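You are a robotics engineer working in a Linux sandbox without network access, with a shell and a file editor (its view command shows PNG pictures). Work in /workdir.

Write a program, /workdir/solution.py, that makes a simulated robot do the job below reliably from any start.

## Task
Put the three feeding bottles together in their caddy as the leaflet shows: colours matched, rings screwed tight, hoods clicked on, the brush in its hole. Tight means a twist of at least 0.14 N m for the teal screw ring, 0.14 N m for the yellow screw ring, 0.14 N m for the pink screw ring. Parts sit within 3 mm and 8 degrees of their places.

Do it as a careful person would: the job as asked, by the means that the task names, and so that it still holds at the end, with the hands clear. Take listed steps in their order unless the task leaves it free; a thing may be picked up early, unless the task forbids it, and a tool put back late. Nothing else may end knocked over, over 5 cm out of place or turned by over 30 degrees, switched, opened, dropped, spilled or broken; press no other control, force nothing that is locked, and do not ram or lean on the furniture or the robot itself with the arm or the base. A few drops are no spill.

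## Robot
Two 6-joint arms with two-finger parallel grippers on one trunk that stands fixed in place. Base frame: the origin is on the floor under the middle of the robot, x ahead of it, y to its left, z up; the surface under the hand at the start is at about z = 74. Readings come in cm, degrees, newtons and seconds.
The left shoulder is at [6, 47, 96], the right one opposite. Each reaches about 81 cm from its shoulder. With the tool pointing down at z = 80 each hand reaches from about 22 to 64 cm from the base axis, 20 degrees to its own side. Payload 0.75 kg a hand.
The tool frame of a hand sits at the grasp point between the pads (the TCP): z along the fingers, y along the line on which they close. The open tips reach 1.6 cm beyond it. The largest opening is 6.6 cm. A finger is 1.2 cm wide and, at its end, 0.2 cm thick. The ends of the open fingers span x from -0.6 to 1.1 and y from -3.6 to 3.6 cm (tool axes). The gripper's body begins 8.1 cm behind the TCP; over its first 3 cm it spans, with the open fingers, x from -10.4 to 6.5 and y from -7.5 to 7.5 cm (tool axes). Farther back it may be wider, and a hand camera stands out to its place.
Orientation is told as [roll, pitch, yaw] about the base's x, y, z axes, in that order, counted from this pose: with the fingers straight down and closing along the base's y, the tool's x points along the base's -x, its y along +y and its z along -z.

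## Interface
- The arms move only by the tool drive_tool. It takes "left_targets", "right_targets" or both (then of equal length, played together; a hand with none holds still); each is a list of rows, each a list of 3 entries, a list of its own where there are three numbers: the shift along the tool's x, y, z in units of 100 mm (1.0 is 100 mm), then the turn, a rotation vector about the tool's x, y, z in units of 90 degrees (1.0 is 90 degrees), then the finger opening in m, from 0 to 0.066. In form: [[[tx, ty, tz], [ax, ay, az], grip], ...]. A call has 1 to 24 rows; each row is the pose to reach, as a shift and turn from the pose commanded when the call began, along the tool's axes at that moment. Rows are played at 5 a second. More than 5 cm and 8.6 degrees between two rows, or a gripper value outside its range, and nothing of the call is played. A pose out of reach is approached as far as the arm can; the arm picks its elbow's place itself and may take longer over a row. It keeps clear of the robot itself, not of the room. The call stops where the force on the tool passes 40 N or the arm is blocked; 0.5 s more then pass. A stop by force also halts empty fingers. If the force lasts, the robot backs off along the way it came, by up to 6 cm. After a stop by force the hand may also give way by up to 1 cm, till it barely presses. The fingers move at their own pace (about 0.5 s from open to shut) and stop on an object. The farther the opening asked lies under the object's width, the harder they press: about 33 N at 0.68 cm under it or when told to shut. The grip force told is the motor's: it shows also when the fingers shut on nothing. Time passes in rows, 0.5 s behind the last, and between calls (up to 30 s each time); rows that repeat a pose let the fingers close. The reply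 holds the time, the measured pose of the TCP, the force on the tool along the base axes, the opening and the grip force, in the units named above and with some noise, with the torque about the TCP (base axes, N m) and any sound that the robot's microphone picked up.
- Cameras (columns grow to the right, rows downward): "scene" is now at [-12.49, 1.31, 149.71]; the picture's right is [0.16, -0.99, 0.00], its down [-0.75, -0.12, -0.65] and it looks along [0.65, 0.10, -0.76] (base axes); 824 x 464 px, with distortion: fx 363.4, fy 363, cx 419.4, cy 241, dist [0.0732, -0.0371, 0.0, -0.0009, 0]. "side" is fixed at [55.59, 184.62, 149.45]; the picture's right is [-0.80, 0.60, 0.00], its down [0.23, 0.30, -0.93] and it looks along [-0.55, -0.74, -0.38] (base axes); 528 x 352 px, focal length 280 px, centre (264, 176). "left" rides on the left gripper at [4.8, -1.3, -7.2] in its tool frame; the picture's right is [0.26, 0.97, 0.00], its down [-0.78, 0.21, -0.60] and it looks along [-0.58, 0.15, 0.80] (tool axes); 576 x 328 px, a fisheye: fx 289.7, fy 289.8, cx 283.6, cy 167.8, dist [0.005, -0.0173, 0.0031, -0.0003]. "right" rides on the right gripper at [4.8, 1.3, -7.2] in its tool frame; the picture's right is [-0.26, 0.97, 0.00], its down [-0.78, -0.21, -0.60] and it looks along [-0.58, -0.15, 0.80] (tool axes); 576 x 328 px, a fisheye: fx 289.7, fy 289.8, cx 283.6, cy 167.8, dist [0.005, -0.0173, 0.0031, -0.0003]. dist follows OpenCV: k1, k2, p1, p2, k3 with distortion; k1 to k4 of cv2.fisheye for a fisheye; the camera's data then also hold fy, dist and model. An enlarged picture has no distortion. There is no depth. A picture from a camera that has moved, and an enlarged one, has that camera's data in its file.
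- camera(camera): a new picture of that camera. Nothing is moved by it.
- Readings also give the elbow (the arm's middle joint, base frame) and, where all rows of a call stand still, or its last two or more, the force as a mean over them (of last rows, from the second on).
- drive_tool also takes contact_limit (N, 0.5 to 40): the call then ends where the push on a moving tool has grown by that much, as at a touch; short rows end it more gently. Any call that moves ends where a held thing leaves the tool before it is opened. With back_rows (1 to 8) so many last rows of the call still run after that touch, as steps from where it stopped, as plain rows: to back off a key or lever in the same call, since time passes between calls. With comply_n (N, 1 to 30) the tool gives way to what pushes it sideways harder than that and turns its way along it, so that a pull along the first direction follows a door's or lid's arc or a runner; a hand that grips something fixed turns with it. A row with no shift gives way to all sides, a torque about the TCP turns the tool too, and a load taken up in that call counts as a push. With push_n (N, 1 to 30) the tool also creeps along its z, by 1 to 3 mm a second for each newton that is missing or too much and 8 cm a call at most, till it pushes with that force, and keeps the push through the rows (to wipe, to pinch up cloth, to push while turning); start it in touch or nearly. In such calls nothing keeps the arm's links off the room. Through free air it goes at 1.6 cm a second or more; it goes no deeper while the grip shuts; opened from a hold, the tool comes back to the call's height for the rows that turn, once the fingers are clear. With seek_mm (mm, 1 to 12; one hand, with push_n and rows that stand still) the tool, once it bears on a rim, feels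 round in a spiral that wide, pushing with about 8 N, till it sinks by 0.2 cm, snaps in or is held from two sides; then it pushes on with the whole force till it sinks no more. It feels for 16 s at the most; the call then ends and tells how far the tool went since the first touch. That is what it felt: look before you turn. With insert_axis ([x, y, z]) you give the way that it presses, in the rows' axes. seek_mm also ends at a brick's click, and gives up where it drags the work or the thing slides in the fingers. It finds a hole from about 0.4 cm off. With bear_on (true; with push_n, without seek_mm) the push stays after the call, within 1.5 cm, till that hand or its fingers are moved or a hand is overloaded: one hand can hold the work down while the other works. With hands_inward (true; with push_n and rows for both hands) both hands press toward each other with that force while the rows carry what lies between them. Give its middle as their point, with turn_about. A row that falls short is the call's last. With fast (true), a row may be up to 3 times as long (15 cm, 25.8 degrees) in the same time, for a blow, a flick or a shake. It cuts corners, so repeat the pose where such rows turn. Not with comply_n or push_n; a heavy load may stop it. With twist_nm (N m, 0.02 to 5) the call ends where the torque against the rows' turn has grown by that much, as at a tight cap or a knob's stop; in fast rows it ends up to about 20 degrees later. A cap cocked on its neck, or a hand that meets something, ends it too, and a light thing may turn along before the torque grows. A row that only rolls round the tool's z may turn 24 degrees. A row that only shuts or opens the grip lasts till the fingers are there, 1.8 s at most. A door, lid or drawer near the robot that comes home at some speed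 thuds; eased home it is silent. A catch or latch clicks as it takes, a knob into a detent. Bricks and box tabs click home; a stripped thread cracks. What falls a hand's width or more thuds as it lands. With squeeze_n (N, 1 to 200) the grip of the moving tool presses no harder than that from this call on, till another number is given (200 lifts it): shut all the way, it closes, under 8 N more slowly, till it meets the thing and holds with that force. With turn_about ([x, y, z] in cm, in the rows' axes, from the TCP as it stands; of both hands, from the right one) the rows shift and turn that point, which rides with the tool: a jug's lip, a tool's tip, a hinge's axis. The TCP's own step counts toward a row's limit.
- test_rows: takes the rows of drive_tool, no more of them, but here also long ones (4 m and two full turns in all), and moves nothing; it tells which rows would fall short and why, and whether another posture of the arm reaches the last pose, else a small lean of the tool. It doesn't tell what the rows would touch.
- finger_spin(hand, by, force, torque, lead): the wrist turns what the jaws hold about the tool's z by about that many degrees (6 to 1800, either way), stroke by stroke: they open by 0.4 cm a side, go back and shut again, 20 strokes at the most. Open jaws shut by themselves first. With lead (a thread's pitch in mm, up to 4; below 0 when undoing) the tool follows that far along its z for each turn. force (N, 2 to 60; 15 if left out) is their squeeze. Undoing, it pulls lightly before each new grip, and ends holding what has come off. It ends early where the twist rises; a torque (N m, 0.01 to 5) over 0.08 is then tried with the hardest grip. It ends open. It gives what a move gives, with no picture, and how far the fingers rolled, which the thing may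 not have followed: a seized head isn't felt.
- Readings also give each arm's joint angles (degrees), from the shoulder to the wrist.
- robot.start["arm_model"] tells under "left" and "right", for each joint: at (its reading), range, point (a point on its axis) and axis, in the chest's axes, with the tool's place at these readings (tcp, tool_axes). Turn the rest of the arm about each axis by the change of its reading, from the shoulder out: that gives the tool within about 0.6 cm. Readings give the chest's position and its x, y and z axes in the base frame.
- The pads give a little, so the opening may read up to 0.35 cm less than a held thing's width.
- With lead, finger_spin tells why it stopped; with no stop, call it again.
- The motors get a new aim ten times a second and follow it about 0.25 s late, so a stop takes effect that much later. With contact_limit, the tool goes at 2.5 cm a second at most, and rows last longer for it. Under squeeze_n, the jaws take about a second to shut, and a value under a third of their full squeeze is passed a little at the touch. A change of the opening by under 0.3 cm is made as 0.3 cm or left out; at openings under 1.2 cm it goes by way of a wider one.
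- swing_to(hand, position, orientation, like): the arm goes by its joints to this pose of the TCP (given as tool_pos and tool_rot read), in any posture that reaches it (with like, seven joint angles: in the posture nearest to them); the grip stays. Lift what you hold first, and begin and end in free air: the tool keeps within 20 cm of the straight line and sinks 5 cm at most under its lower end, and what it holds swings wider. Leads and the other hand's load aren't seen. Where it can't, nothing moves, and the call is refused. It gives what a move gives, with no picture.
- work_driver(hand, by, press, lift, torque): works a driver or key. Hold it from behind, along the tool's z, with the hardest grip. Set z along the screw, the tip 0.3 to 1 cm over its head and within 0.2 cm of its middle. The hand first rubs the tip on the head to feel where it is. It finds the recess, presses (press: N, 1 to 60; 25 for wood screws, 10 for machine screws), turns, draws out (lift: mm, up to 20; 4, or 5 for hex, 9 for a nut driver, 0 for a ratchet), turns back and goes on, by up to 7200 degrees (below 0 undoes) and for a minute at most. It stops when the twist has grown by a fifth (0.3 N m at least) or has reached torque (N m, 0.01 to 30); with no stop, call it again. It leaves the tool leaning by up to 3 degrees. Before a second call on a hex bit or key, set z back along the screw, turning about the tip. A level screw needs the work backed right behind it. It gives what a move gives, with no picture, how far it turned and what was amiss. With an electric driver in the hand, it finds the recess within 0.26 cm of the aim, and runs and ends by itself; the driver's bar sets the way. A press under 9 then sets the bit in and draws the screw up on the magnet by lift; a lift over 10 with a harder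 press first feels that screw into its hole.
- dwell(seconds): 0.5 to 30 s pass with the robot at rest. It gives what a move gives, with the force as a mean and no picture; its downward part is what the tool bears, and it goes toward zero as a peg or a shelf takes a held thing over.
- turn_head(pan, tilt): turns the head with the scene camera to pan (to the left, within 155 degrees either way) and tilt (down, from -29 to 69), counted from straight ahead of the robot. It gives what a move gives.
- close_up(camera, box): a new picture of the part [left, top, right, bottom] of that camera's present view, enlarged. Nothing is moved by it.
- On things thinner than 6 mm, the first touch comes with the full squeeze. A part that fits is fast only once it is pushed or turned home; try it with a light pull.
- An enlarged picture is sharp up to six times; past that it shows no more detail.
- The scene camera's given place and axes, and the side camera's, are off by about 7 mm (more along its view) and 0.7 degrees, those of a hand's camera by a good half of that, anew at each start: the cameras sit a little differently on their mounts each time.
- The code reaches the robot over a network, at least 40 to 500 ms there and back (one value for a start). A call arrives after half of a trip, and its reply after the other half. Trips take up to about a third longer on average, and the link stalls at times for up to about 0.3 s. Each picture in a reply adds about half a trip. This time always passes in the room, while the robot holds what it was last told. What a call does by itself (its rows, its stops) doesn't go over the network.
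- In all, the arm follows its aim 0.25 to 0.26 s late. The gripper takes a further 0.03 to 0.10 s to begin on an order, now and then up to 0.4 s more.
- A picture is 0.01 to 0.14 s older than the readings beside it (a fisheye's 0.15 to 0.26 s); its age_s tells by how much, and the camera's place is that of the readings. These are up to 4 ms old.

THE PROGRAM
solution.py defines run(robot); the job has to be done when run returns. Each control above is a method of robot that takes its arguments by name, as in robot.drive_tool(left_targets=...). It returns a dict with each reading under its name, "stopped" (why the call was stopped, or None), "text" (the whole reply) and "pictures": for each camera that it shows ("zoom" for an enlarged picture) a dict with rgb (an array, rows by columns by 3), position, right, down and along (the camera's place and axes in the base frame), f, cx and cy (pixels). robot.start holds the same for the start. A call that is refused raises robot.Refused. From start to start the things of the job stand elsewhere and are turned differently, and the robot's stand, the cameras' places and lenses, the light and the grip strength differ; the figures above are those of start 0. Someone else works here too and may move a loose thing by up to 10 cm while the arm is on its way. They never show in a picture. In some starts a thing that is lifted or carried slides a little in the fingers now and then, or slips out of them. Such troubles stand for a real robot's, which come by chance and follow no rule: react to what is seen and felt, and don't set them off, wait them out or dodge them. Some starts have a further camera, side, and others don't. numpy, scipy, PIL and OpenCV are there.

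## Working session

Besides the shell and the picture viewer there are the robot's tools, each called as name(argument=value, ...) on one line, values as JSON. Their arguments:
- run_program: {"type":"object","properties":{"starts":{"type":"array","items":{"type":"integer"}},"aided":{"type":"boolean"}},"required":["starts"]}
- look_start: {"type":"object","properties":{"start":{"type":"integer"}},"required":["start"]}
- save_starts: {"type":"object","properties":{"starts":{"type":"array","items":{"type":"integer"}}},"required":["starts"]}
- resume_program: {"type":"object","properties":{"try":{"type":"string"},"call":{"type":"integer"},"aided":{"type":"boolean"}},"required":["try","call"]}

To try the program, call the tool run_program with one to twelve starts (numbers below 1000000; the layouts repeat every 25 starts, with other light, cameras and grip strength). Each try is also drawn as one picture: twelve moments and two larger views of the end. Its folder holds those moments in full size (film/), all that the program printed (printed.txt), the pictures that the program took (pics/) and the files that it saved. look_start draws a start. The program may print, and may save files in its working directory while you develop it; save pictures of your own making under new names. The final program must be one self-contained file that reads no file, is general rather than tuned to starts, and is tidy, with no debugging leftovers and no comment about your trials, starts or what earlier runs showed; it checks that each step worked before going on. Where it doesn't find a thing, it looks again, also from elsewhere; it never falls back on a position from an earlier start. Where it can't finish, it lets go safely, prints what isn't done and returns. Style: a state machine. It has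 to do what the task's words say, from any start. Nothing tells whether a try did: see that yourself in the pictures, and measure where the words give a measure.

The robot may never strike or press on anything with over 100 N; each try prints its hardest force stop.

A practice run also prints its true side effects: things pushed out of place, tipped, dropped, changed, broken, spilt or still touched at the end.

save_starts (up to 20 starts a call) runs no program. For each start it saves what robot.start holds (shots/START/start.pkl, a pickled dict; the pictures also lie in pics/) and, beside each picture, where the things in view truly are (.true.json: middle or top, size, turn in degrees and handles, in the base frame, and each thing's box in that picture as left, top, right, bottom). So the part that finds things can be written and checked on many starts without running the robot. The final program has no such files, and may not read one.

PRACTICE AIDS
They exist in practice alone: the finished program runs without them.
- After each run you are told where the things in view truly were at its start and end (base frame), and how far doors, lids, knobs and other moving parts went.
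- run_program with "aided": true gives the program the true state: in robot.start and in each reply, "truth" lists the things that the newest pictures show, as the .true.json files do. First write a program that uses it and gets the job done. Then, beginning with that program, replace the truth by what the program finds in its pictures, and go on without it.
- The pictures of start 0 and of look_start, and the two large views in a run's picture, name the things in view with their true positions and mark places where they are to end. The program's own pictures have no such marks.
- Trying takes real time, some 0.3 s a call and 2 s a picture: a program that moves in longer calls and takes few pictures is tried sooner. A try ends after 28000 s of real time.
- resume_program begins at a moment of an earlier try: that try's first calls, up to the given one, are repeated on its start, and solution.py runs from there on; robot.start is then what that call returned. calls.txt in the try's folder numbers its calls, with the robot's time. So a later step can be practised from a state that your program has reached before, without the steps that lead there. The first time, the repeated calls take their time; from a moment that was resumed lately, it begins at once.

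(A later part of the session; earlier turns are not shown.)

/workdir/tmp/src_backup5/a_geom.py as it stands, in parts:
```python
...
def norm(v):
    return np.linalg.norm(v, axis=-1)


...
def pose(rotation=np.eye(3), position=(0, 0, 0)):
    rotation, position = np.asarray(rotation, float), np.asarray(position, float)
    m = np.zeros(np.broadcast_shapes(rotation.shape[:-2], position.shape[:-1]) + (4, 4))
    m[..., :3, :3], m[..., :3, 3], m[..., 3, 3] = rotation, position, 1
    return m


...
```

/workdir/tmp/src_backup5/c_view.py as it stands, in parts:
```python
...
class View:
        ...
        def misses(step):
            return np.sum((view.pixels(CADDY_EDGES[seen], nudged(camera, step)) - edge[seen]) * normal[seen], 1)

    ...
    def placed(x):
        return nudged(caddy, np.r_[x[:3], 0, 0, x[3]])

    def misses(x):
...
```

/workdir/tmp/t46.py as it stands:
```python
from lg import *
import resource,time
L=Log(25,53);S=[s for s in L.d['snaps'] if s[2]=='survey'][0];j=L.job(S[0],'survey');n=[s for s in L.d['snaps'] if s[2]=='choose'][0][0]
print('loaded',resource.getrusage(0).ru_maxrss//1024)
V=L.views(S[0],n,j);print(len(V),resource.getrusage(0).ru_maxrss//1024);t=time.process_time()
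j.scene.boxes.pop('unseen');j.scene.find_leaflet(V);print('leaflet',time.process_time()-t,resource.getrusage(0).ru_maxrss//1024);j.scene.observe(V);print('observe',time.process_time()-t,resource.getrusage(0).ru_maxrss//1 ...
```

```bash
cd /workdir; cat src/c_view.py
```

```text
# ---------------------------------------------------------------- pictures

def picture_pose(picture):
    u, _, v = np.linalg.svd(np.c_[picture["right"], picture["down"], picture["along"]])
    return pose(u @ v, picture["position"])


def lens_pixels(lens, points):
    """Pixels of points in a camera's own axes."""
    x, y, z = np.moveaxis(points, -1, 0)
    if "dist" in lens:
        r = np.maximum(np.hypot(x, y), 1e-9)
        theta = np.arctan2(r, z)
        scale = theta * np.polyval([*lens["dist"][3::-1], 1], np.minimum(theta, 1.4) ** 2) / r
    else:
        scale = 1 / np.maximum(z, 0.3)
    return np.stack([lens["cx"] + lens["f"] * scale * x, lens["cy"] + lens["f"] * scale * y], -1)


# The corners of the finger on the +y side, in tool axes, with the jaws shut.
FINGER = np.array([[x, y, z] for z, xs, ys in ((1.6, (-0.5, 0.85), (0, 0.25)), (-2.5, (-2.3, 2.2), (0.3, 2.2)),
                                              (-4.6, (-3.0, 2.6), (0.5, 2.7))) for x in xs for y in ys])
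HUES = {"teal": 170, "pink": 338, "yellow": 46, "tan": 34, "orange": 18, "purple": 258}


def finger_section(z):
    """The back, inner, front and outer face of a finger at a level of the tool."""
    levels = FINGER.reshape(3, 4, 3)[::-1]
    return [np.interp(z, levels[:, 0, 2], levels[:, corner, axis]) for corner in (0, 3) for axis in (0, 1)]


def in_picture(arm, tool, gap, points):
    """Which points the hand's camera shows from a tool pose, clear of the fingers."""
    whole, mount, own = arm.robot.start["pictures"][arm.name], arm.camera_mount(), apply(inverse(tool), points)
    pixels = lens_pixels(whole, apply(inverse(mount), own))
    x, y, z = np.moveaxis(np.linspace(mount[:3, 3], own, 25), -1, 0)
    back, inner, front, outer = finger_section(z)
    aside = abs(y) - gap / 2
    covered = (z < 1.75) & (x > back - 0.15) & (x < front + 0.15) & (aside > inner - 0.05) & (aside < outer + 0.15)
    return np.all((pixels > 3) & (pixels < np.array(whole["rgb"].shape[1::-1]) - 3), -1) & ~covered.any(0)


class View:
    """An enlarged, undistorted picture from a hand camera."""

    def __init__(self, arm, picture):
        self.arm, self.rgb = arm, picture["rgb"]
        self.lens = {key: picture[key] for key in ("f", "cx", "cy")}
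        self.q = arm.backward(picture_pose(picture) @ inverse(arm.mount))[0]
        self.gap = arm.gap
        self.outlines, self.tints = {}, {}
        self.update()

    def hsv(self):
        balanced = (self.rgb / (255 * self.arm.white)).astype(np.float32)
        return cv2.split(cv2.cvtColor(cv2.GaussianBlur(balanced, (0, 0), 0.8), cv2.COLOR_RGB2HSV))

    def blind(self):
        """Where the hand's own fingers hide the view."""
        mask = np.zeros(self.rgb.shape[:2], np.uint8)
        for side in (1, -1):
            corners = (FINGER[:, None] + ball([0, self.gap / 2, 0], 0.2)).reshape(-1, 3) * [1, side, 1]
            pixels = np.clip(self.pixels(apply(self.tool, corners)), -3e4, 3e4)
            cv2.fillConvexPoly(mask, cv2.convexHull(pixels.astype(np.int32)), 1)
        return mask > 0

    def readable(self):
        """Where there is light enough to tell a colour."""
        return ~self.blind & (self.hsv[2] > 0.13)

    def masks(self):
        """Where each colour shows."""
        hue, saturation, _ = self.hsv

        def within(low, high, least):
            return (hue > low) & (hue < high) & (saturation > least) & self.readable

        def cleaned(mask):
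            return cv2.morphologyEx(mask.astype(np.uint8), cv2.MORPH_OPEN, np.ones((3, 3))) > 0

        warm, golden = within(27, 62, 0.3), hue + 35 * saturation > 63
        orange = cleaned(within(8, 29, 0.5) & (hue < 9 + 28 * saturation))
        tan = cleaned(warm & ~golden & ~orange)
        return {"teal": cleaned(within(150, 192, 0.3)), "pink": cleaned(within(315, 358, 0.24)),
                "yellow": cleaned(warm & ~tan & ~orange & (saturation > 0.38)), "tan": tan, "orange": orange,
                "purple": cleaned(within(232, 285, 0.18))}

    def sharp(self):
        """Where the colour changes abruptly, away from the fingers."""
        smooth = cv2.GaussianBlur(self.rgb.astype(np.float32), (0, 0), 1.2)
        change = norm(np.concatenate([cv2.Sobel(smooth, -1, 1, 0), cv2.Sobel(smooth, -1, 0, 1)], -1)) / 8
        near_fingers = cv2.dilate(self.blind.astype(np.uint8), np.ones((5, 5))) > 0
        return (change > 1.5 + 0.015 * norm(smooth)) & ~near_fingers

    def smooth(self):
        return cv2.GaussianBlur(np.sqrt(self.rgb.astype(np.float32) / 255), (0, 0), 1.0)

    def tint(self, paint):
        """How strongly each pixel shows a colour."""
        if paint not in self.tints:
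            hue, saturation, value = self.hsv
            likeness = np.clip(2 - abs((hue - HUES[paint] + 180) % 360 - 180) / 16, 0, 1)
            self.tints[paint] = saturation * likeness * np.clip(value / 0.08 - 0.4, 0, 1)
        return self.tints[paint]

    def outline(self, mask):
        """The places between the pixels where the patches of a mask end at a sharp edge."""
        if id(mask) not in self.outlines:
            whole = filled(mask)
            across = np.argwhere((whole[:, 1:] != whole[:, :-1]) & self.sharp[:, 1:]) + [0, 0.5]
            down = np.argwhere((whole[1:] != whole[:-1]) & self.sharp[1:]) + [0.5, 0]
            self.outlines[id(mask)] = mask, np.vstack([across, down])[:, ::-1]
        return self.outlines[id(mask)][1]

    def update(self):
        """Take the camera's pose from the arm's present calibration."""
        self.tool = self.arm.tool_at(self.q)
        self.camera = self.tool @ self.arm.camera_mount()
        self.eye = self.camera[:3, 3]

    def pixels(self, points, camera=None):
        camera = self.camera if camera is None else camera
        return lens_pixels(self.lens, (points - camera[:3, 3]) @ camera[:3, :3])

    def rays(self, pixels):
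        flat = (np.asarray(pixels, float) - [self.lens["cx"], self.lens["cy"]]) / self.lens["f"]
        return unit(np.concatenate([flat, np.ones_like(flat[..., :1])], -1) @ self.camera[:3, :3].T)

    def on_level(self, pixels, height):
        rays = self.rays(pixels)
        return self.eye + rays * (height - self.eye[2]) / np.minimum(rays[..., 2:], -1e-3)

    def inside(self, pixels, border=0):
        size = np.array(self.rgb.shape[1::-1])
        return np.all((pixels >= border) & (pixels <= size - 1 - border), -1)

    def shows(self, mask, pixels):
        """The mask at these pixels; false outside the picture."""
        at = np.clip(np.round(pixels), 0, np.array(mask.shape[::-1]) - 1).astype(int)
        return mask[at[..., 1], at[..., 0]] & self.inside(pixels)

    @staticmethod
    def sample(image, pixels):
        """An image's values at a table of places between its pixels."""
        return cv2.remap(image, pixels.astype(np.float32), None, cv2.INTER_LINEAR, borderMode=cv2.BORDER_REPLICATE)


def photograph(arm, points, margin=6):
    """A picture of the part of the hand camera's view that holds the points."""
    whole = arm.robot.start["pictures"][arm.name]
    camera = arm.tool @ arm.camera_mount()
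    pixels = lens_pixels(whole, (points - camera[:3, 3]) @ camera[:3, :3])
    size = np.array(whole["rgb"].shape[1::-1])
    low = np.clip(pixels.min(0) - margin, 0, size - 50)
    high = np.clip(pixels.max(0) + margin, low + 50, size)
    reply = arm.robot.close_up(camera=arm.name, box=[int(v) for v in (*low, *high)])
    return View(arm, reply["pictures"]["zoom"])


def looking_at(arm, target, distance, azimuth, tilt, roll=0.0):
    """The tool pose that shows a target just beyond the finger tips, at that distance."""
    axes = pointing(azimuth, tilt, roll)
    sight = unit([-0.27, 0.07 * arm.side, 1])
    return pose(axes, target - axes @ (arm.mount[:3, 3] + distance * sight))


def filled(mask):
    """The mask with its holes closed."""
    outlines, _ = cv2.findContours(mask.astype(np.uint8), cv2.RETR_EXTERNAL, cv2.CHAIN_APPROX_SIMPLE)
    return cv2.drawContours(np.zeros(mask.shape, np.uint8), outlines, -1, 1, -1) > 0


def ball(centre, radius):
    return np.asarray(centre) + radius * unit([p for p in itertools.product((-1, 0, 1), repeat=3) if any(p)])


# ---------------------------------------------------------------- the caddy

# In the caddy's axes: origin on its top at the middle hole, x away from the dots, y along the row.
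HOLE_PITCH, HOLE_RADIUS = 8.5, 2.757
DOT_X, DOT_RADIUS = -3.983, 0.79
BRUSH_HOLE_Y, BRUSH_HOLE_RADIUS = -15.1, 0.652
CADDY_LOW, CADDY_HIGH = np.array([-5.31, -17.51, -3.0]), np.array([4.12, 12.9, 0.0])
DOTS = np.array([[DOT_X, i * HOLE_PITCH, 0] for i in (1, 0, -1)])
CADDY_CORNERS = np.array([[x, y, 0] for x, y in ((CADDY_LOW[0], CADDY_LOW[1]), (CADDY_LOW[0], CADDY_HIGH[1]),
                                                 (CADDY_HIGH[0], CADDY_HIGH[1]), (CADDY_HIGH[0], CADDY_LOW[1]))])
COLOURS = ("teal", "yellow", "pink")


def caddy_outline():
    """Points on the edges of the caddy's white top, and their directions into the white."""
    points, inward = [], []
    circles = [([0, dot[1], 0], HOLE_RADIUS, 32) for dot in DOTS] + [(dot, DOT_RADIUS, 20) for dot in DOTS]
    for centre, radius, count in circles + [([0, BRUSH_HOLE_Y, 0], BRUSH_HOLE_RADIUS, 16)]:
        out = about(2, np.arange(count) * 360 / count)[:, :, 0]
        points.append(centre + radius * out)
        inward.append(out)
    for a, b in zip(CADDY_CORNERS, np.roll(CADDY_CORNERS, -1, 0)):
        shares = np.linspace(0.03, 0.97, int(2 * norm(b - a)))[:, None]
        points.append(a + shares * (b - a))
        inward.append(np.tile(unit(np.cross(b - a, UP)), (len(shares), 1)))
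    return np.vstack(points), np.vstack(inward)


CADDY_EDGES, CADDY_INWARD = caddy_outline()


def coloured_dots(view):
    """Round coloured patches on white, as (colour, pixel, area)."""
    hue, saturation, _ = view.hsv
    found = []
    for colour, middle in zip(COLOURS, (172, 47, 338)):
        mask = (abs((hue - middle + 180) % 360 - 180) < 22) & (saturation > 0.27)
        count, labels, stats, centres = cv2.connectedComponentsWithStats(mask.astype(np.uint8))
        for i in range(1, count):
            if 30 < stats[i, 4] < 5000:
                patch = (labels == i).astype(np.uint8)
                rim = cv2.dilate(patch, np.ones((9, 9))) > cv2.dilate(patch, np.ones((5, 5)))
                if np.median(saturation[rim]) < 0.24:
                    found.append((colour, centres[i], stats[i, 4]))
    return found


def row_of_dots(view, height, radius, pitch):
    """Three evenly spaced dots of the three colours: the row's pose, its colours from the left, its places."""
    dots = []
    for colour, pixel, area in coloured_dots(view):
        place = view.on_level(pixel, height)
        across, down = view.on_level(pixel + np.eye(2), height) - place
        if 0.5 < area * norm(np.cross(across, down)) / (math.pi * radius ** 2) < 2.2:
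            dots.append((colour, place))
    best, least = None, 0.29 * pitch
    for row in itertools.permutations(dots, 3):
        a, b, c = (place for _, place in row)
        if len({colour for colour, _ in row}) == 3 and a[1] > c[1]:
            error = abs(norm(a - c) / 2 - pitch) + 1.5 * norm(a + c - 2 * b)
            if error < least:
                along = unit(a - c)
                axes = np.c_[np.cross(along, UP), along, UP]
                best, least = (pose(axes, b), [colour for colour, _ in row], np.array([a, b, c])), error
    return best


def camera_by_caddy(view, camera, shown=True, least=130, spread=np.inf):
    """Refine a camera pose, given in the caddy's axes, on those of the caddy's edges that are shown.

    Gives the pose and the information on it, or None where fewer than the least number of points fit."""
    white = view.rgb.min(2).astype(np.float32)
    for width in (14, 8, 4, 2):
        at = view.pixels(CADDY_EDGES, camera)
        along = unit(view.pixels(CADDY_EDGES + 0.01 * np.cross(CADDY_INWARD, UP), camera) - at)
        normal = along[:, ::-1] * [1, -1]
        normal *= np.sign(np.sum((view.pixels(CADDY_EDGES + 0.01 * CADDY_INWARD, camera) - at) * normal, 1))[:, None]
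        offsets = np.arange(-width - 2, width + 2.1, 0.5)
        lines = at[:, None] + offsets[:, None] * normal[:, None]
        shade = sum(view.sample(white, lines + k * along[:, None]) for k in (-1, 0, 1)) / 3
        seen = view.inside(lines).all(1) & shown
        if seen.sum() < 0.7 * least:
            return None
        level = np.median(shade[seen, -1])
        rise = (shade[:, 3:-2] - shade[:, :-5]) * (shade[:, 5:] > 0.88 * level)
        seen &= rise.max(1) > 0.04 * level
        edge = at + (offsets[0] + 0.75 + 0.5 * peak_of(shade[:, 3:-2] - shade[:, :-5], rise.argmax(1)))[:, None] * normal
        if seen.sum() < 0.7 * least:
            return None

        def misses(step):
            return np.sum((view.pixels(CADDY_EDGES[seen], nudged(camera, step)) - edge[seen]) * normal[seen], 1)

        step = np.zeros(6)
        for _ in range(3):
            weight = 1 / np.hypot(misses(step) / (0.2 * width), 1)
            step, info = gauss_newton(lambda s: np.r_[weight * misses(s), s / spread], step, 1)
        miss = abs(misses(step))
        camera = nudged(camera, step)
    return (camera, info) if np.median(miss) < 0.35 and (miss < 0.6).sum() > least else None


def peak_of(rows, index):
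    """The place of each row's peak near its index, between the samples."""
    index = np.clip(index, 1, rows.shape[1] - 2)
    a, b, c = (rows[np.arange(len(rows)), index + k] for k in (-1, 0, 1))
    return index + np.clip(0.5 * (a - c) / np.minimum(a - 2 * b + c, -1e-6), -1, 1)


def sight_caddy(view, top):
    """Find the caddy in a picture: the camera's pose in the caddy's axes, its information, the colours."""
    rough = row_of_dots(view, top, DOT_RADIUS, HOLE_PITCH)
    if rough is None:
        return None
    row, colours, places = rough
    camera, pixels = shifted(inverse(row) @ view.camera, DOTS[1]), view.pixels(places)
    step, _ = gauss_newton(lambda s: np.r_[(view.pixels(DOTS, nudged(camera, s)) - pixels).ravel(),
                                           s[:3] / 3, s[3:] / 3], np.zeros(6), 4)
    fit = camera_by_caddy(view, nudged(camera, step))
    return fit and (*fit, colours)


def white_of(view, camera):
    """The camera's colour cast, from the caddy's white top."""
    pixels = view.pixels(CADDY_EDGES + 0.3 * CADDY_INWARD, camera)
    colours = view.sample(view.rgb.astype(np.float32), pixels[None, view.shows(~view.blind, pixels)])[0]
    return np.median(colours / np.maximum(colours[:, 1:2], 1), 0)


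def calibrate(arms, sightings, caddy):
    """Fit the arms' calibrations and the caddy's pose to sightings (view, camera in caddy, information)."""
    size = len(CALIBRATION_SPREAD)
    model_noise = np.diag([0.035] * 3 + [0.05] * 3) ** 2
    weights = [np.linalg.cholesky(np.linalg.inv(0.3 * np.linalg.inv(info) + model_noise)).T
               for _, _, info in sightings]
    spread = np.r_[20, 20, 0.4, 10, np.tile(CALIBRATION_SPREAD, len(arms))]

    def placed(x):
        return nudged(caddy, np.r_[x[:3], 0, 0, x[3]])

    def misses(x):
        out = []
        for i, arm in enumerate(arms):
            own = [k for k, s in enumerate(sightings) if s[0].arm is arm]
            if own:
                c = x[4 + i * size:4 + (i + 1) * size]
                told = (inverse(placed(x)) @ arm.tool_at(np.array([sightings[k][0].q for k in own]), c)
                        @ arm.camera_mount(c))
                seen = np.array([sightings[k][1] for k in own])
                steps = np.c_[told[:, :3, 3] - seen[:, :3, 3],
                              turn_of(told[:, :3, :3] @ np.swapaxes(seen[:, :3, :3], 1, 2))]
                out += [weights[k] @ step for k, step in zip(own, steps)]
        return np.array(out)

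    x = np.r_[np.zeros(4), np.concatenate([arm.calibration for arm in arms])]
    trust = np.ones((len(sightings), 1))
    for _ in range(5):
        x, _ = gauss_newton(lambda v: np.r_[(trust * misses(v)).ravel(), v / spread], x, 1)
        trust = 1 / np.hypot(norm(misses(x)) / 4, 1)[:, None]
    for i, arm in enumerate(arms):
        arm.calibration = x[4 + i * size:4 + (i + 1) * size]
    return placed(x), norm(misses(x))
```

```bash
cd /workdir; cat src/d_parts.py; cd tmp; export OMP_NUM_THREADS=1 OPENBLAS_NUM_THREADS=1; python3 t46.py
```

```text
# ---------------------------------------------------------------- the parts

class Shape:
    """A solid of revolution about z, given by its outline of (radius, height) points."""

    STEP, FLOOR = 0.05, -8.0

    def __init__(self, outline):
        self.outline = a = np.array(outline, float)
        self.width = a[:, 0].max()
        self.centre = np.array([0, 0, (a[:, 1].min() + a[:, 1].max()) / 2])
        self.radius = norm(a - self.centre[1:]).max()
        grid = np.stack(np.meshgrid(np.arange(0, 11, self.STEP), np.arange(self.FLOOR, 20, self.STEP)), -1)
        least, inside = np.full(grid.shape[:2], np.inf), np.zeros(grid.shape[:2], bool)
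        for p, q in zip(a, np.roll(a, -1, 0)):
            if p[0] > 0 or q[0] > 0:
                share = np.clip((grid - p) @ (q - p) / ((q - p) @ (q - p)), 0, 1)
                least = np.minimum(least, norm(grid - p - share[..., None] * (q - p)))
            if p[1] != q[1]:
                share = (grid[..., 1] + 1e-6 - p[1]) / (q[1] - p[1])
                inside ^= (share >= 0) & (share < 1) & (grid[..., 0] < p[0] + share * (q[0] - p[0]))
        self.table = np.where(inside, -least, least).astype(np.float32)

    def distance(self, points):
        """Signed distance of points in the shape's own axes."""
        at = [(points[..., 2] - self.FLOOR) / self.STEP, np.hypot(points[..., 0], points[..., 1]) / self.STEP]
        return map_coordinates(self.table, at, order=1, mode="nearest", prefilter=False)

    def graze(self, eyes, rays, step=0.16):
        """How near each ray passes (below zero: through it), where, and the normal there; in own axes."""
        eyes = np.broadcast_to(eyes, rays.shape)
        depth = np.sum((self.centre - eyes) * rays, -1)
        rows = np.arange(len(rays))
        for offsets in (np.arange(-self.radius, self.radius + step, step), np.linspace(-step, step, 9)):
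            depths = depth[:, None] + offsets
            d = self.distance(eyes[:, None] + depths[..., None] * rays[:, None])
            depth = depths[rows, d.argmin(1)]
        touch = eyes + depth[:, None] * rays
        across = unit(np.cross(rays, [0.31, 0.52, 0.79]))
        normal = sum(way * (self.distance(touch + 0.03 * way) - self.distance(touch - 0.03 * way))[:, None] / 0.06
                     for way in (across, np.cross(rays, across)))
        return d.min(1), touch, normal

    def skin(self, spacing):
        """Points spread over the surface."""
        points = []
        for p, q in zip(self.outline, self.outline[1:]):
            for r, z in np.linspace(p, q, int(norm(q - p) / spacing) + 1, endpoint=False):
                count = int(2 * math.pi * r / spacing) + 1
                points.append(about(2, np.arange(count) * 360 / count)[:, :, 0] * r + [0, 0, z])
        return np.vstack(points)


class Sleeve:
    """The coloured cup round a bottle's foot. Only its outside shows; the clear wall bleaches the rest."""

    width, low, high = 2.725, 0.05, 4.62
    centre = np.array([0, 0, (low + high) / 2])
    radius = math.hypot(width, (high - low) / 2)

    def graze(self, eyes, rays, step=None):
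        eyes = np.broadcast_to(eyes, rays.shape)
        level = np.maximum(norm(rays[:, :2]), 1e-3)
        nearest = eyes - rays * (np.sum(eyes[:, :2] * rays[:, :2], 1) / level ** 2)[:, None]
        aside = norm(nearest[:, :2])
        chord = rays * (np.sqrt(np.maximum(self.width ** 2 - aside ** 2, 0)) / level)[:, None]
        entry, leaving = nearest - chord, nearest + chord
        by_bottom = (eyes[:, 2] < self.low) & (entry[:, 2] < self.centre[2])
        entry = np.where(by_bottom[:, None], leaving, entry)
        entry[by_bottom, 2] = np.minimum(entry[by_bottom, 2], self.centre[2] - 0.01)
        outward = unit(entry * [1, 1, 0])
        rim = unit(np.cross(rays, np.cross(UP, outward)))
        rim = rim * np.sign(rim[:, 2:] * (entry[:, 2:] - self.centre[2]))
        end = np.where(entry[:, 2] > self.centre[2], self.high, self.low)
        over = (entry[:, 2] - end) * rim[:, 2]
        at_rim = (over > aside - self.width)[:, None]
        return (np.maximum(over, aside - self.width),
                np.where(at_rim, self.width * outward + end[:, None] * UP, nearest),
                np.where(at_rim, rim, unit(nearest * [1, 1, 0])))


OUTLINES = {
    "bottle": [(0, 0), (2.5, 0), (2.7, 0.2), (2.7, 8.2), (2.1, 9.3), (2.1, 10.8), (1.7, 10.8), (1.7, 9.2),
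               (2.4, 8.0), (2.4, 0.3), (0, 0.3)],
    "vent": [(0, 0), (0.3, 0), (0.4, 0.12), (0.4, 5.4), (1.45, 5.4), (1.65, 5.7), (1.65, 6.2), (2.0, 6.2),
             (2.0, 6.5), (1.06, 6.5), (1.06, 7.28), (0.9, 7.5), (0, 7.5)],
    "teat": [(0, 0), (2.02, 0), (2.02, 0.3), (1.5, 0.33), (1.515, 1.4), (1.43, 1.66), (0.66, 2.48), (0.55, 2.69),
             (0.52, 3.17), (0.6, 3.57), (0.57, 3.75), (0.3, 4.02), (0, 4.02)],
    "ring": [(2.15, 0), (2.52, 0), (2.585, 0.08), (2.59, 1.88), (2.51, 2.02), (2.21, 2.02), (2.21, 2.62),
             (2.13, 2.71), (1.545, 2.72), (1.55, 2.3), (2.0, 2.3), (2.15, 1.9)],
    "hood": [(0, 0), (2.5, 0), (2.565, 0.04), (2.565, 2.96), (2.1, 3.86), (1.88, 4.13), (1.64, 4.24), (0, 4.24)],
    "brush": [(0, 0), (0.45, 0), (0.6, 0.2), (0.6, 6.6), (0.3, 7.5), (0.15, 8.2), (1.0, 8.3), (1.0, 10.2),
              (0.4, 11.8), (0, 11.8)],
}
BODIES = {kind: Shape(outline) for kind, outline in OUTLINES.items()}
SOLID_BOTTLE = Shape(OUTLINES["bottle"][:6] + [(0, 10.8)])
PAINTED = dict(BODIES, bottle=Sleeve(), brush=Shape(OUTLINES["brush"][:5] + [(0, 7.5)]))
OPAQUE = dict(PAINTED, ring=Shape([(0, 0)] + OUTLINES["ring"][1:8] + [(0, 2.72)]))
RING_MOUTH = OUTLINES["ring"][8]
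TEAT_WIDTH, VENT_CAP = 2.96, 2.1
PAINTS = {"bottle": COLOURS, "vent": ["purple"] * 3, "teat": ["tan"] * 3, "ring": COLOURS, "hood": COLOURS,
          "brush": ["orange"]}
SKINS = {kind: shape.skin(0.6) for kind, shape in BODIES.items()}
# The ways in which a part can rest on a level top: the angle of its axis from the vertical.
RESTS = {"bottle": (0, 90), "vent": (75, 0), "teat": (0, 113), "ring": (0, 180, 90), "hood": (0, 180, 90),
         "brush": (0, 88)}


def resting(kind, place, tilt, azimuth=0.0):
    """The pose of a part that rests with its middle over a place on a level top."""
    axes = about(2, azimuth) @ about(1, tilt)
    middle = axes @ BODIES[kind].centre
    return pose(axes, np.asarray(place) - [middle[0], middle[1], (SKINS[kind] @ axes[2]).min()])


def fit_shape(shape, start, eyes, rays, scales, spread=(3, 3, 3, 30, 30, 30)):
    """Move a shape till the rays graze it; spread tells how far it may lie from its start.

    All outlines may lie a pixel or so too far in or out. Gives the pose and the share of the rays that fit."""
    middle = pose(position=shape.centre)
    first = at = start @ middle
    stiffness = np.diag(np.r_[spread, 0.001] ** -2)
    for scale in scales:
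        axes = at[:3, :3]
        own_eyes, own_rays = (eyes - at[:3, 3]) @ axes + shape.centre, rays @ axes
        miss, touch, normal = shape.graze(own_eyes, own_rays, max(0.12, min(scale, 0.3)))
        slope = np.c_[normal @ axes.T, np.radians(np.cross(touch - shape.centre, normal)) @ axes.T,
                      norm(touch - own_eyes)]
        weight = 60 / len(rays) / scale ** 2 / (1 + (miss / scale) ** 2) ** 2
        drift = np.r_[at[:3, 3] - first[:3, 3], turn_of(axes @ first[:3, :3].T), 0]
        at = nudged(at, np.linalg.solve(slope.T @ (weight[:, None] * slope) + stiffness,
                                        slope.T @ (weight * miss) - stiffness @ drift)[:6])
    return at @ inverse(middle), np.mean(1 / (1 + (miss / scale) ** 2))


def edge_rays(views, masks, centre, radius, most):
    """Eyes and rays of the masks' outlines that pass near a point."""
    eyes, rays = [np.zeros((0, 3))], [np.zeros((0, 3))]
    for view, mask in zip(views, masks):
        found = view.rays(view.outline(mask))
        found = found[(norm(np.cross(centre - view.eye, found)) < radius) & (found @ (centre - view.eye) > 0)]
        rays.append(found[np.random.default_rng(0).permutation(len(found))[:most]])
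        eyes.append(np.tile(view.eye, (len(rays[-1]), 1)))
    return np.vstack(eyes), np.vstack(rays)


def middle_of(kind, place):
    return apply(place, PAINTED[kind].centre[None])[0]


def passing(shape, place, eye, rays, within=0.7):
    """For each ray: how near it passes a placed shape, and at what depth."""
    centre = apply(place, shape.centre[None])[0] - eye
    miss, depth = norm(np.cross(centre, rays)) - shape.radius, rays @ centre
    near = (miss < within) & (depth > 0)
    miss[~near] = np.maximum(miss[~near], within)
    if near.any():
        own_eye = (eye - place[:3, 3]) @ place[:3, :3]
        miss[near], touch, _ = shape.graze(own_eye, rays[near] @ place[:3, :3], 0.25)
        depth[near] = norm(touch - own_eye)
    return miss, depth


def refined(kind, place, views, masks, spread, scales=(0.4, 0.25, 0.15, 0.1, 0.07, 0.05, 0.05)):
    """A part's pose fitted to the outlines near it, and the share of them that fits."""
    shape = PAINTED[kind]
    eyes, rays = edge_rays(views, masks, middle_of(kind, place), shape.radius + 0.3 + 2 * scales[0],
                           60 + 240 // len(views))
    return fit_shape(shape, place, eyes, rays, scales, spread) if len(rays) > 15 else (place, 0.0)


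def contour(kind, eye):
    """Points on a part's edges as an eye sees them, their normals, and which are outermost; in own axes."""
    shape = OPAQUE[kind]
    steps = np.linspace(-1.15, 1.15, 56) * (shape.radius + 0.2)
    spots = np.stack(np.meshgrid(steps, steps, [0]), -1).reshape(-1, 3)
    rays = unit(shape.centre + spots @ frame_on(shape.centre - eye).T - eye)
    miss, touch, normals = shape.graze(eye, rays, 0.25)
    near = (miss > 0.02) & (miss < 0.02 + steps[1] - steps[0])
    normals = unit(normals[near])
    points = eye + rays[near] * norm(touch[near] - eye)[:, None] - miss[near, None] * normals
    exact = abs(shape.graze(eye, unit(points - eye))[0]) < 0.015
    points, normals = points[exact], normals[exact]
    if kind == "ring" and eye[2] > RING_MOUTH[1] + 0.12 * norm(eye):
        out = about(2, np.arange(0, 360, 6))[:, :, 0]
        mouth = RING_MOUTH[0] * out + RING_MOUTH[1] * UP
        inward = unit(np.cross(mouth - eye, np.cross(UP, out)))
        inward *= -np.sign(np.sum(inward * out, 1))[:, None]
        points, normals = np.vstack([points, mouth]), np.vstack([normals, inward])
    return points, normals, np.arange(len(points)) < exact.sum()


def edges_near(view, paint, points, normals, outermost, scale):
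    """For points on a contour: how far out the picture shows the edge of a colour, and how surely (0 to 1)."""
    at = view.pixels(points)
    out = 100 * (view.pixels(points + 0.01 * normals) - at)
    width = max(scale * np.median(norm(out)), 1.5)
    offsets = np.arange(-int(2 * width) - 7, int(2 * width) + 8)
    lines = at[:, None] + offsets[:, None] * unit(out)[:, None]
    along = unit(out)[:, None, ::-1] * [1, -1]
    shades = [view.sample(view.smooth, lines + k * along) for k in (-3, -1.5, 0, 1.5, 3)]
    rise = norm(np.gradient(np.mean(shades, 0), axis=1))
    askew = norm(shades[3] + shades[4] - shades[0] - shades[1]) / 6
    sharp = rise - (np.roll(rise, 4, 1) + np.roll(rise, -4, 1)) / 2 - askew
    peaks = (rise >= np.roll(rise, 1, 1)) & (rise > np.roll(rise, -1, 1)) & (abs(offsets) <= offsets[-1] - 6)
    colour = view.sample(view.tint(paint), lines)
    inner, outer = [(np.roll(colour, 3 * way, 1) + np.roll(colour, 5 * way, 1)) / 2 for way in (1, -1)]
    merit = (peaks * np.clip(sharp / 0.012, 0, 1) * np.clip(inner / 0.2 - 0.3, 0, 1)
             * np.clip(2.2 - 2 * outermost[:, None] * outer / (inner + 0.01), 0.2, 1))
    best = np.argmax(merit * np.exp(-0.5 * (offsets / (1.5 * width)) ** 2), 1)
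    return (offsets[0] + peak_of(rise, best)) / norm(out), merit[np.arange(len(at)), best]


def turned_over(kind, place):
    return place @ pose(about(0, 180), 2 * PAINTED[kind].centre)


def right_way_round(kind, place, views):
    """A lying bottle's sleeve looks much alike both ways round; the clear body tells which is right."""
    if kind != "bottle" or abs(place[2, 2]) > 0.7:
        return place
    heights = np.linspace(5.0, 10.6, 28)
    widths = np.interp(heights, [8.2, 9.3], [2.7, 2.05])

    def evidence(bottle):
        steps, line = [], apply(bottle, heights[:, None] * UP)
        for view in views:
            across = unit(np.cross(bottle[:3, 2], line - view.eye))
            for side in (1, -1):
                offsets = side * (widths[:, None] + np.linspace(-0.3, 0.2, 9))
                pixels = view.pixels(line[:, None] + offsets[..., None] * across[:, None])
                shades = view.sample(view.hsv[2], pixels)[view.shows(~view.blind, pixels).all(1)]
                steps += list(abs(shades[:, 2:] - shades[:, :-2]).max(1))
        return np.percentile(steps, 40) if len(steps) > 10 else 0.012

    return max((place, turned_over(kind, place)), key=evidence)
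loaded 111
16 127
leaflet 0.8583213840000001 219
observe 34.584331625 283
```

```bash
cd /workdir; cat src/a_geom.py src/b_arm.py; ls runs | awk -F_start '{print $1, $2, $2%25}' | sort -k3n -k1n | awk '{a[$3]=a[$3]" "$1":"$2} END{for(k in a) print k, a[k]}' | sort -n
```

```text
import collections
import contextlib
import copy
import functools
import itertools
import math

import cv2
import numpy as np
from scipy.ndimage import map_coordinates
from scipy.spatial.transform import Rotation

# Lengths are in cm and angles in degrees. A pose is a 4 x 4 matrix in the base frame.
UP = np.array([0.0, 0.0, 1.0])
TOOL_DOWN = np.diag([-1.0, 1.0, -1.0])
HANDS = ("left", "right")


# ---------------------------------------------------------------- geometry

def unit(v):
    v = np.asarray(v, float)
    return v / np.maximum(np.linalg.norm(v, axis=-1, keepdims=True), 1e-12)


def norm(v):
    return np.linalg.norm(v, axis=-1)


def angle(a, b):
    return np.degrees(np.arccos(np.clip(np.sum(unit(a) * unit(b), -1), -1, 1)))


def turn(vector):
    """Rotation matrix of a rotation vector."""
    return Rotation.from_rotvec(vector, degrees=True).as_matrix()


def turn_of(matrix):
    return Rotation.from_matrix(matrix).as_rotvec(degrees=True)


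def about(axis, degrees):
    """Rotation matrices about coordinate axis 0, 1 or 2."""
    a = np.radians(degrees)
    i, j = (axis + 1) % 3, (axis + 2) % 3
    m = np.zeros(np.shape(a) + (3, 3))
    m[..., axis, axis] = 1
    m[..., i, i] = m[..., j, j] = np.cos(a)
    m[..., j, i] = np.sin(a)
    m[..., i, j] = -np.sin(a)
    return m


def aligning(a, b):
    """The least rotation that takes direction a to direction b."""
    axis = np.cross(a, b)
    if norm(axis) < 1e-9:
        axis = frame_on(a)[:, 0]
    return turn(unit(axis) * angle(a, b))


def frame_on(z):
    """Some rotation matrix whose third column is z."""
    z = unit(z)
    x = unit(np.cross([0, 1, 0] if abs(z[1]) < 0.9 else [1, 0, 0], z))
    return np.c_[x, np.cross(z, x), z]


def pose(rotation=np.eye(3), position=(0, 0, 0)):
    rotation, position = np.asarray(rotation, float), np.asarray(position, float)
    m = np.zeros(np.broadcast_shapes(rotation.shape[:-2], position.shape[:-1]) + (4, 4))
    m[..., :3, :3], m[..., :3, 3], m[..., 3, 3] = rotation, position, 1
    return m


def inverse(m):
    back = np.swapaxes(m[..., :3, :3], -1, -2)
    return pose(back, -(back @ m[..., :3, 3:])[..., 0])


def apply(m, points):
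    """Points (n x 3) moved by one pose or by a stack of poses."""
    return points @ np.swapaxes(m[..., :3, :3], -1, -2) + m[..., None, :3, 3]


def shifted(m, shift):
    out = m.copy()
    out[..., :3, 3] += shift
    return out


def backed(m, distance):
    """The tool pose drawn back along its own fingers."""
    return shifted(m, -distance * m[..., :3, 2])


def nudged(m, step):
    """The pose shifted by step[:3] and turned about its origin by step[3:]."""
    return pose(turn(step[3:]) @ m[:3, :3], m[:3, 3] + step[:3])


def between(a, b, shares):
    shares = np.asarray(shares, float)[:, None]
    spin = turn_of(b[:3, :3] @ a[:3, :3].T)
    return pose(turn(shares * spin) @ a[:3, :3], a[:3, 3] + shares * (b[:3, 3] - a[:3, 3]))


def gap_between(a, b):
    """Distance and angle between two poses."""
    return norm(a[:3, 3] - b[:3, 3]), norm(turn_of(a[:3, :3].T @ b[:3, :3]))


def pointing(azimuth, tilt, roll=0.0):
    """Tool axes with the fingers tilted from straight down toward an azimuth."""
    return about(2, azimuth) @ about(1, -np.asarray(tilt)) @ TOOL_DOWN @ about(2, roll)


def gauss_newton(residuals, x, rounds, step=1e-3):
    """Least squares by numeric derivatives; gives the solution and its information matrix."""
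    x = np.array(x, float)
    for _ in range(rounds):
        r = residuals(x)
        jac = np.array([residuals(x + step * e) - r for e in np.eye(len(x))]).T / step
        info = jac.T @ jac
        x -= np.linalg.solve(info + 1e-9 * np.eye(len(x)), jac.T @ r)
    return x, info


# ---------------------------------------------------------------- the arms

JOINTS = [0, 1, 3, 4, 5, 6]
FULL_OPENING = 6.6
# Calibration of an arm: joint offsets, shift and tilt of its foot, shift and turn of its camera.
CALIBRATION_SPREAD = np.array([1, 1, 1, 2.5, 2.5, 3] + [0.2] * 3 + [0.35] * 2 + [0.35] * 3 + [0.35] * 3)
JOINT_STIFFNESS = np.array([1.4, 4.6, 3.9, 0.95, 0.95, 0.17])  # N m a degree


class Setback(Exception):
    """A step did not work; the state machine decides how to go on."""


class Arm:
    """One arm: its kinematics, its calibration and its moves, all in true poses."""

    def __init__(self, robot, name):
        self.robot, self.name = robot, name
        model = robot.start["arm_model"][name]
        point = np.array(model["point"])
        at = np.array(model["at"])[JOINTS]
        chest = np.round(robot.start["chest position"], 1)
        self.side = np.sign(point[1, 1])
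        self.mirror = np.array([-self.side, 1, 1, -self.side, 1, -self.side])
        self.limits = np.array(model["range"])[JOINTS]
        self.shoulder = point[1] + chest
        self.upper = norm(point[3] - point[1])
        self.fore = norm(point[5] - point[3])
        self.hand = norm(model["tcp"] - point[5])
        out, _, up = (point[3] - point[1]) @ about(2, at[0] * self.mirror[0])
        self.bend = math.degrees(math.atan2(out, up)) - at[1]
        tool = self.forward(at)
        self.mount = inverse(tool) @ picture_pose(robot.start["pictures"][name])
        self.calibration = np.zeros(len(CALIBRATION_SPREAD))
        self.white = np.ones(3)
        self.opening = FULL_OPENING
        self.lead = np.zeros(6)
        self.aim = None
        self.heard = ""
        self.note(robot.start)

    # -- kinematics of the readings

    def links(self, q):
        """Elbow, wrist and tool axes for joint angles."""
        a = np.asarray(q, float) * self.mirror
        waist = about(2, a[..., 0])
        elbow = self.shoulder + self.upper * (waist @ about(1, a[..., 1] + self.bend))[..., 2]
        forearm = waist @ about(1, a[..., 1] + a[..., 2])
        axes = forearm @ about(2, a[..., 3]) @ about(1, a[..., 4]) @ about(2, a[..., 5])
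        return elbow, elbow + self.fore * forearm[..., 2], axes

    def forward(self, q):
        _, wrist, axes = self.links(q)
        return pose(axes, wrist + self.hand * axes[..., 2])

    def backward(self, tool):
        """Joint angles with the elbow up, and the reach that the wrist has to spare."""
        w = tool[..., :3, 3] - self.hand * tool[..., :3, 2] - self.shoulder
        far = norm(w)
        inner = np.arccos(np.clip((self.upper ** 2 + far ** 2 - self.fore ** 2)
                                  / (2 * self.upper * far), -1, 1))
        outer = np.arccos(np.clip((far ** 2 - self.upper ** 2 - self.fore ** 2)
                                  / (2 * self.upper * self.fore), -1, 1))
        waist = np.degrees(np.arctan2(w[..., 1], w[..., 0]))
        lean = np.degrees(np.arctan2(norm(w[..., :2]), w[..., 2]) - inner) - self.bend
        elbow = np.degrees(outer) + self.bend
        m = np.swapaxes(about(2, waist) @ about(1, lean + elbow), -1, -2) @ tool[..., :3, :3]
        wrist = np.degrees([np.arctan2(m[..., 1, 2], m[..., 0, 2]),
                            np.arccos(np.clip(m[..., 2, 2], -1, 1)),
                            np.arctan2(m[..., 2, 1], -m[..., 2, 0])])
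        return np.stack([waist, lean, elbow, *wrist], -1) * self.mirror, self.upper + self.fore - far

    # -- kinematics of the true poses

    def tool_at(self, q, calibration=None):
        c = self.calibration if calibration is None else calibration
        return self.foot(c) @ self.forward(q + c[:6])

    def foot(self, c):
        tilt = about(0, c[9]) @ about(1, c[10])
        return pose(tilt, self.shoulder + c[6:9] - tilt @ self.shoulder)

    def camera_mount(self, calibration=None):
        c = self.calibration if calibration is None else calibration
        return nudged(self.mount, c[11:])

    def joints_for(self, tool):
        q, spare = self.backward(inverse(self.foot(self.calibration)) @ tool)
        return q - self.calibration[:6], spare

    def ease(self, tool):
        """Reach to spare at a pose; below zero where a joint is near its stop or the wrist is straight."""
        q, spare = self.joints_for(tool)
        room = (np.minimum(q - self.limits[:, 0], self.limits[:, 1] - q) - [5, 1, 24, 50, 5, 6]).min(-1)
        return np.minimum(spare - 0.6, np.minimum(room, q[..., 4] - 12) / 3)

    @property
    def tool(self):
        return self.tool_at(self.q)

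    # -- readings

    def note(self, reply):
        """Take in a reply; the finer position reading sharpens the rounded joint angles."""
        q = np.array(reply[self.name + "_joint angles"], float)[JOINTS]
        places = self.forward(q + np.r_[np.zeros((1, 6)), 0.01 * np.eye(6)])[:, :3, 3]
        slope = (places[1:] - places[0]).T / 0.01
        miss = reply[self.name + "_tool_pos"] - places[0]
        self.q = q + slope.T @ np.linalg.solve(slope @ slope.T + 0.02 * np.eye(3), miss)
        self.gap = reply[self.name + "_finger_gap"]
        self.reply = reply
        self.heard += str(reply.get("heard", ""))

    # -- moves

    def slack(self, q):
        """How far each joint sags behind its aim, and half the width of its friction band."""
        elbow, wrist, axes = self.links(q)
        load = (0.075 * norm((elbow - self.shoulder)[:2]) + 0.125 * norm((wrist - self.shoulder)[:2])
                + 0.7 * norm(axes[:2, 2]))
        return (np.array([0, 0.16 * load - 0.05, 0.55, 0, 0.05, 0]),
                np.array([0.15, 0.105 * load, 0.38, 0.15, 0.15, 0.18]))

    def wind_up(self, q, press):
        """How far the aims must lie beyond the joints for the tool to press straight down with a force."""
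        heights = self.forward(q + np.r_[np.zeros((1, 6)), 0.01 * np.eye(6)])[:, 2, 3] / 100
        return -press * (heights[1:] - heights[0]) / math.radians(0.01) / JOINT_STIFFNESS

    def spaced(self, aims):
        """The aims, with more put in where a step is too long for one row."""
        tools, spaced = self.forward(np.vstack([self.aim, aims])), []
        for last, aim, a, b in zip([self.aim, *aims], aims, tools, tools[1:]):
            length, spin = gap_between(a, b)
            spaced += list(np.linspace(last, aim, int(max(length / 4.8, spin / 8.4)) + 2)[1:])
        return spaced

    def send(self, aims, opening=None, **options):
        """Drive through joint aims; gives the reason if the robot stopped on the way."""
        self.opening = self.opening if opening is None else opening
        aims = self.spaced(aims)
        for first in range(0, len(aims), 24):
            chunk = np.asarray(aims[first:first + 24])
            steps = inverse(self.forward(self.aim)) @ self.forward(chunk)
            rows = [[(s[:3, 3] / 10).tolist(), (turn_of(s[:3, :3]) / 90).tolist(), self.opening / 100]
                    for s in steps]
            reply = self.robot.drive_tool(**{self.name + "_targets": rows}, **options)
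            self.note(reply)
            self.aim = chunk[-1]
            stopped = reply["stopped"] or ("out of reach" in reply["text"] and "out of reach")
            if stopped:
                self.aim, self.lead = self.q, np.zeros(6)
                with contextlib.suppress(self.robot.Refused):
                    self.swing(self.tool)
                return stopped
        return None

    def follow(self, path, opening=None, press=0.0, **options):
        """Drive along joint angles, leading each joint by its sag and friction, and pressing down by so many N."""
        aims, last = [], self.q
        for q, force in zip(path, np.broadcast_to(press, len(path))):
            sag, band = self.slack(q)
            moving = abs(q - last) > 0.03
            self.lead = np.where(moving, np.sign(q - last), self.lead)
            last = np.where(moving, q, last)
            aims.append(q - sag + self.lead * band + self.wind_up(q, force))
        return self.send(aims, opening, **options)

    def joint_path(self, start, goal, pace=1.0):
        """Joint angles from start to goal, spaced as rows, with a gentle start and end."""
        tools = self.forward(np.linspace(start, goal, 9))
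        length, spin = np.max([gap_between(a, b) for a, b in zip(tools, tools[1:])], 0) * 8
        count = int(max(length / 3.0, spin / 5.5) / pace) + 1
        shares = np.r_[0.4, np.arange(1, count + 1) - 0.1, count + 0.45, count + 0.7] / (count + 0.7)
        return start + shares[:, None] * (goal - start)

    def line(self, goal, pace=1.0, start=None):
        """Joint angles along a straight line of the tool, pace cm a row."""
        start = self.tool if start is None else start
        length, spin = gap_between(start, goal)
        count = int(max(length / pace, spin / min(4 * pace, 5))) + 1
        return self.joints_for(between(start, goal, np.arange(1, count + 1) / count))[0]

    def settle(self, goal, within=0.07, tries=6, height=0.15):
        """Correct until the tool stands at the goal; gives the distance that remains sideways."""
        for attempt in range(tries + 1):
            tool = self.tool
            miss = goal[:3, 3] - tool[:3, 3]
            skew = gap_between(tool, goal)[1]
            if attempt == tries or (norm(miss[:2]) < within and abs(miss[2]) < height and skew < 1.0):
                return norm(miss[:2])
            want = self.joints_for(goal if skew > 0.7 else pose(tool[:3, :3], goal[:3, 3]))[0]
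            sag, band = self.slack(want)
            way, lead = np.sign(want - self.q), self.aim + sag - self.q
            moving = abs(want - self.q) > np.array([0.025, 0.05, 0.05, 0.1, 0.1, 0.1])
            self.lead = np.where(moving, way, self.lead)
            aim = want - sag + way * np.clip(way * lead, 0.9 * band, 2.0 * band + 0.3)
            self.send([np.where(moving, aim, self.aim)])

    def swing(self, goal):
        """Go to a pose by the robot's own joint move, which also tells the aim afresh."""
        q = self.joints_for(goal)[0]
        aim = q - self.slack(q)[0]
        tool = self.forward(aim)
        angles = Rotation.from_matrix(tool[:3, :3] @ TOOL_DOWN).as_euler("xyz", degrees=True)
        self.note(self.robot.swing_to(hand=self.name, position=tool[:3, 3].tolist(),
                                      orientation=angles.tolist(), like=np.insert(aim, 2, 0).tolist()))
        self.aim, self.lead = aim, np.zeros(6)

    def grip(self, opening, **options):
        """Set the fingers and wait for them."""
        self.send([self.aim] * 4, opening, **options)
        return self.gap
0  003:0 004:0 006:0 007:0 008:0 009:0 010:0 011:0 012:0 013:0 014:0 015:0 016:0 017:0 018:0 025:50 026:75
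1  008:1 018:1 019:1 025:51 026:76
2  008:2 018:2 025:52 026:77
3  008:3 018:3 025:53 026:78
4  008:4 020:29 021:54 024:4
5  008:5 020:30 021:55 024:5
6  004:6 005:6 008:6 020:31 021:56
7  008:7 020:32 024:7 025:57 026:82
8  008:8 020:33 024:8 025:58
9  006:9 008:9 020:34 025:59 026:84
10  008:10 020:35 024:10 025:60 026:85
11  008:11 020:36 024:11 025:61 026:86
12  020:37 025:62 026:87
13  007:13 020:38 024:13 026:88
14  020:39 024:14 026:89
15  004:15 020:40
16  021:41
17  021:42
18  021:43 025:68 026:93
19  021:44
20  021:45 022:45 023:45 025:70
21  021:46
22  021:47
23  007:23 021:48
24  021:49
```

```bash
cd /workdir; cp -r src tmp/src_backup6; python3 - <<'E'
import re
def sub(f,a,b):
    s=open(f).read();assert s.count(a)==1,(f,a,s.count(a));open(f,'w').write(s.replace(a,b))
sub('src/c_view.py','''    """Fit the arms' calibrations and the caddy's pose to sightings (view, camera in caddy, information)."""''',
'''    """Fit the arms' calibrations to sightings of the caddy; gives the caddy's pose."""''')
sub('src/c_view.py','''def calibrate(arms, sightings, caddy):''','''Sighting = collections.namedtuple("Sighting", "arm q camera info")


def calibrate(arms, sightings, caddy):''')
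sub('src/c_view.py','''    weights = [np.linalg.cholesky(np.linalg.inv(0.3 * np.linalg.inv(info) + model_noise)).T
               for _, _, info in sightings]''','''    weights = [np.linalg.cholesky(np.linalg.inv(0.3 * np.linalg.inv(s.info) + model_noise)).T for s in sightings]''')
sub('src/c_view.py','if s[0].arm is arm]','if s.arm is arm]')
sub('src/c_view.py','sightings[k][0].q for','sightings[k].q for')
sub('src/c_view.py','sightings[k][1] for','sightings[k].camera for')
sub('src/c_view.py','    return placed(x), norm(misses(x))','    return placed(x)')
E
grep -n "sightings\|calibrate(" src/g_job.py; sed -n 268,306p src/g_job.py
```

```text
44:        self.sightings = []
181:        if not any(other.arm is arm for other, _, _ in self.sightings):
183:        caddy = self.scene.caddy if self.sightings else view.camera @ inverse(camera)
184:        self.sightings.append((view, camera, info))
185:        self.scene.anchor(calibrate(self.arms, self.sightings, levelled(caddy))[0])
            if self.held is not None:
                part.pose = at @ self.held
            return scene.in_sight(arm, at, arm.gap, points)

        order = np.argsort(cost)[:40]
        if not len(order):
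            return tool, np.zeros(len(edges), bool)
        best = tools[min(order, key=lambda k: cost[k] - shown(tools[k], edges[near][::3]).mean())]
        return best, near & shown(best, edges)

    def check_caddy(self, tool, target):
        """See where the caddy stands now, with the working arm in nearly the posture that it will work in.

        Where the held part hides the caddy from there, its place at the last review stands."""
        arm, scene, tried = self.arm, self.scene, []
        for _ in range(2):
            lookout, shown = self.caddy_view(tool, target, tried)
            if shown.sum() < 55:
                return None
            tried.append(lookout)
            self.travel(arm, lookout)
            view = self.look(arm, np.vstack([apply(scene.caddy, CADDY_EDGES[shown]), ball(target, 1)]), 14)
            fit = camera_by_caddy(view, inverse(scene.caddy) @ view.camera, shown, max(0.4 * shown.sum(), 35),
                                  np.array([2, 2, 0.1, 0.2, 0.2, 2]))
            note("caddy?", shown.sum(), fit and (view.camera @ inverse(fit[0]) @ inverse(scene.caddy) @ pose(position=target))[:3, 3] - target)  # dev
            if fit:
                return scene.move_caddy(levelled(view.camera @ inverse(fit[0])))
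        if not self.reviewed:
            self.stage = None
            raise Setback("the caddy is not where it was")
        return None

    def in_place(self, part, views, slack=1.0):
        """Whether the views show a part sitting straight at its pose; None where they do not show it."""
        masks = [self.scene.unexplained(view, part.paint, [part]) for view in views]
        place, share = self.scene.tracked(part, part.pose, views, (0.3, 0.3, 0.3, 4, 4, 4))
        cover, sight = self.scene.agreement(part.kind, place, views, masks, [part])
        off = middle_of(part.kind, place) - part.middle
        across = max(norm(np.cross(off, unit(part.middle - view.eye))) for view in views)
```

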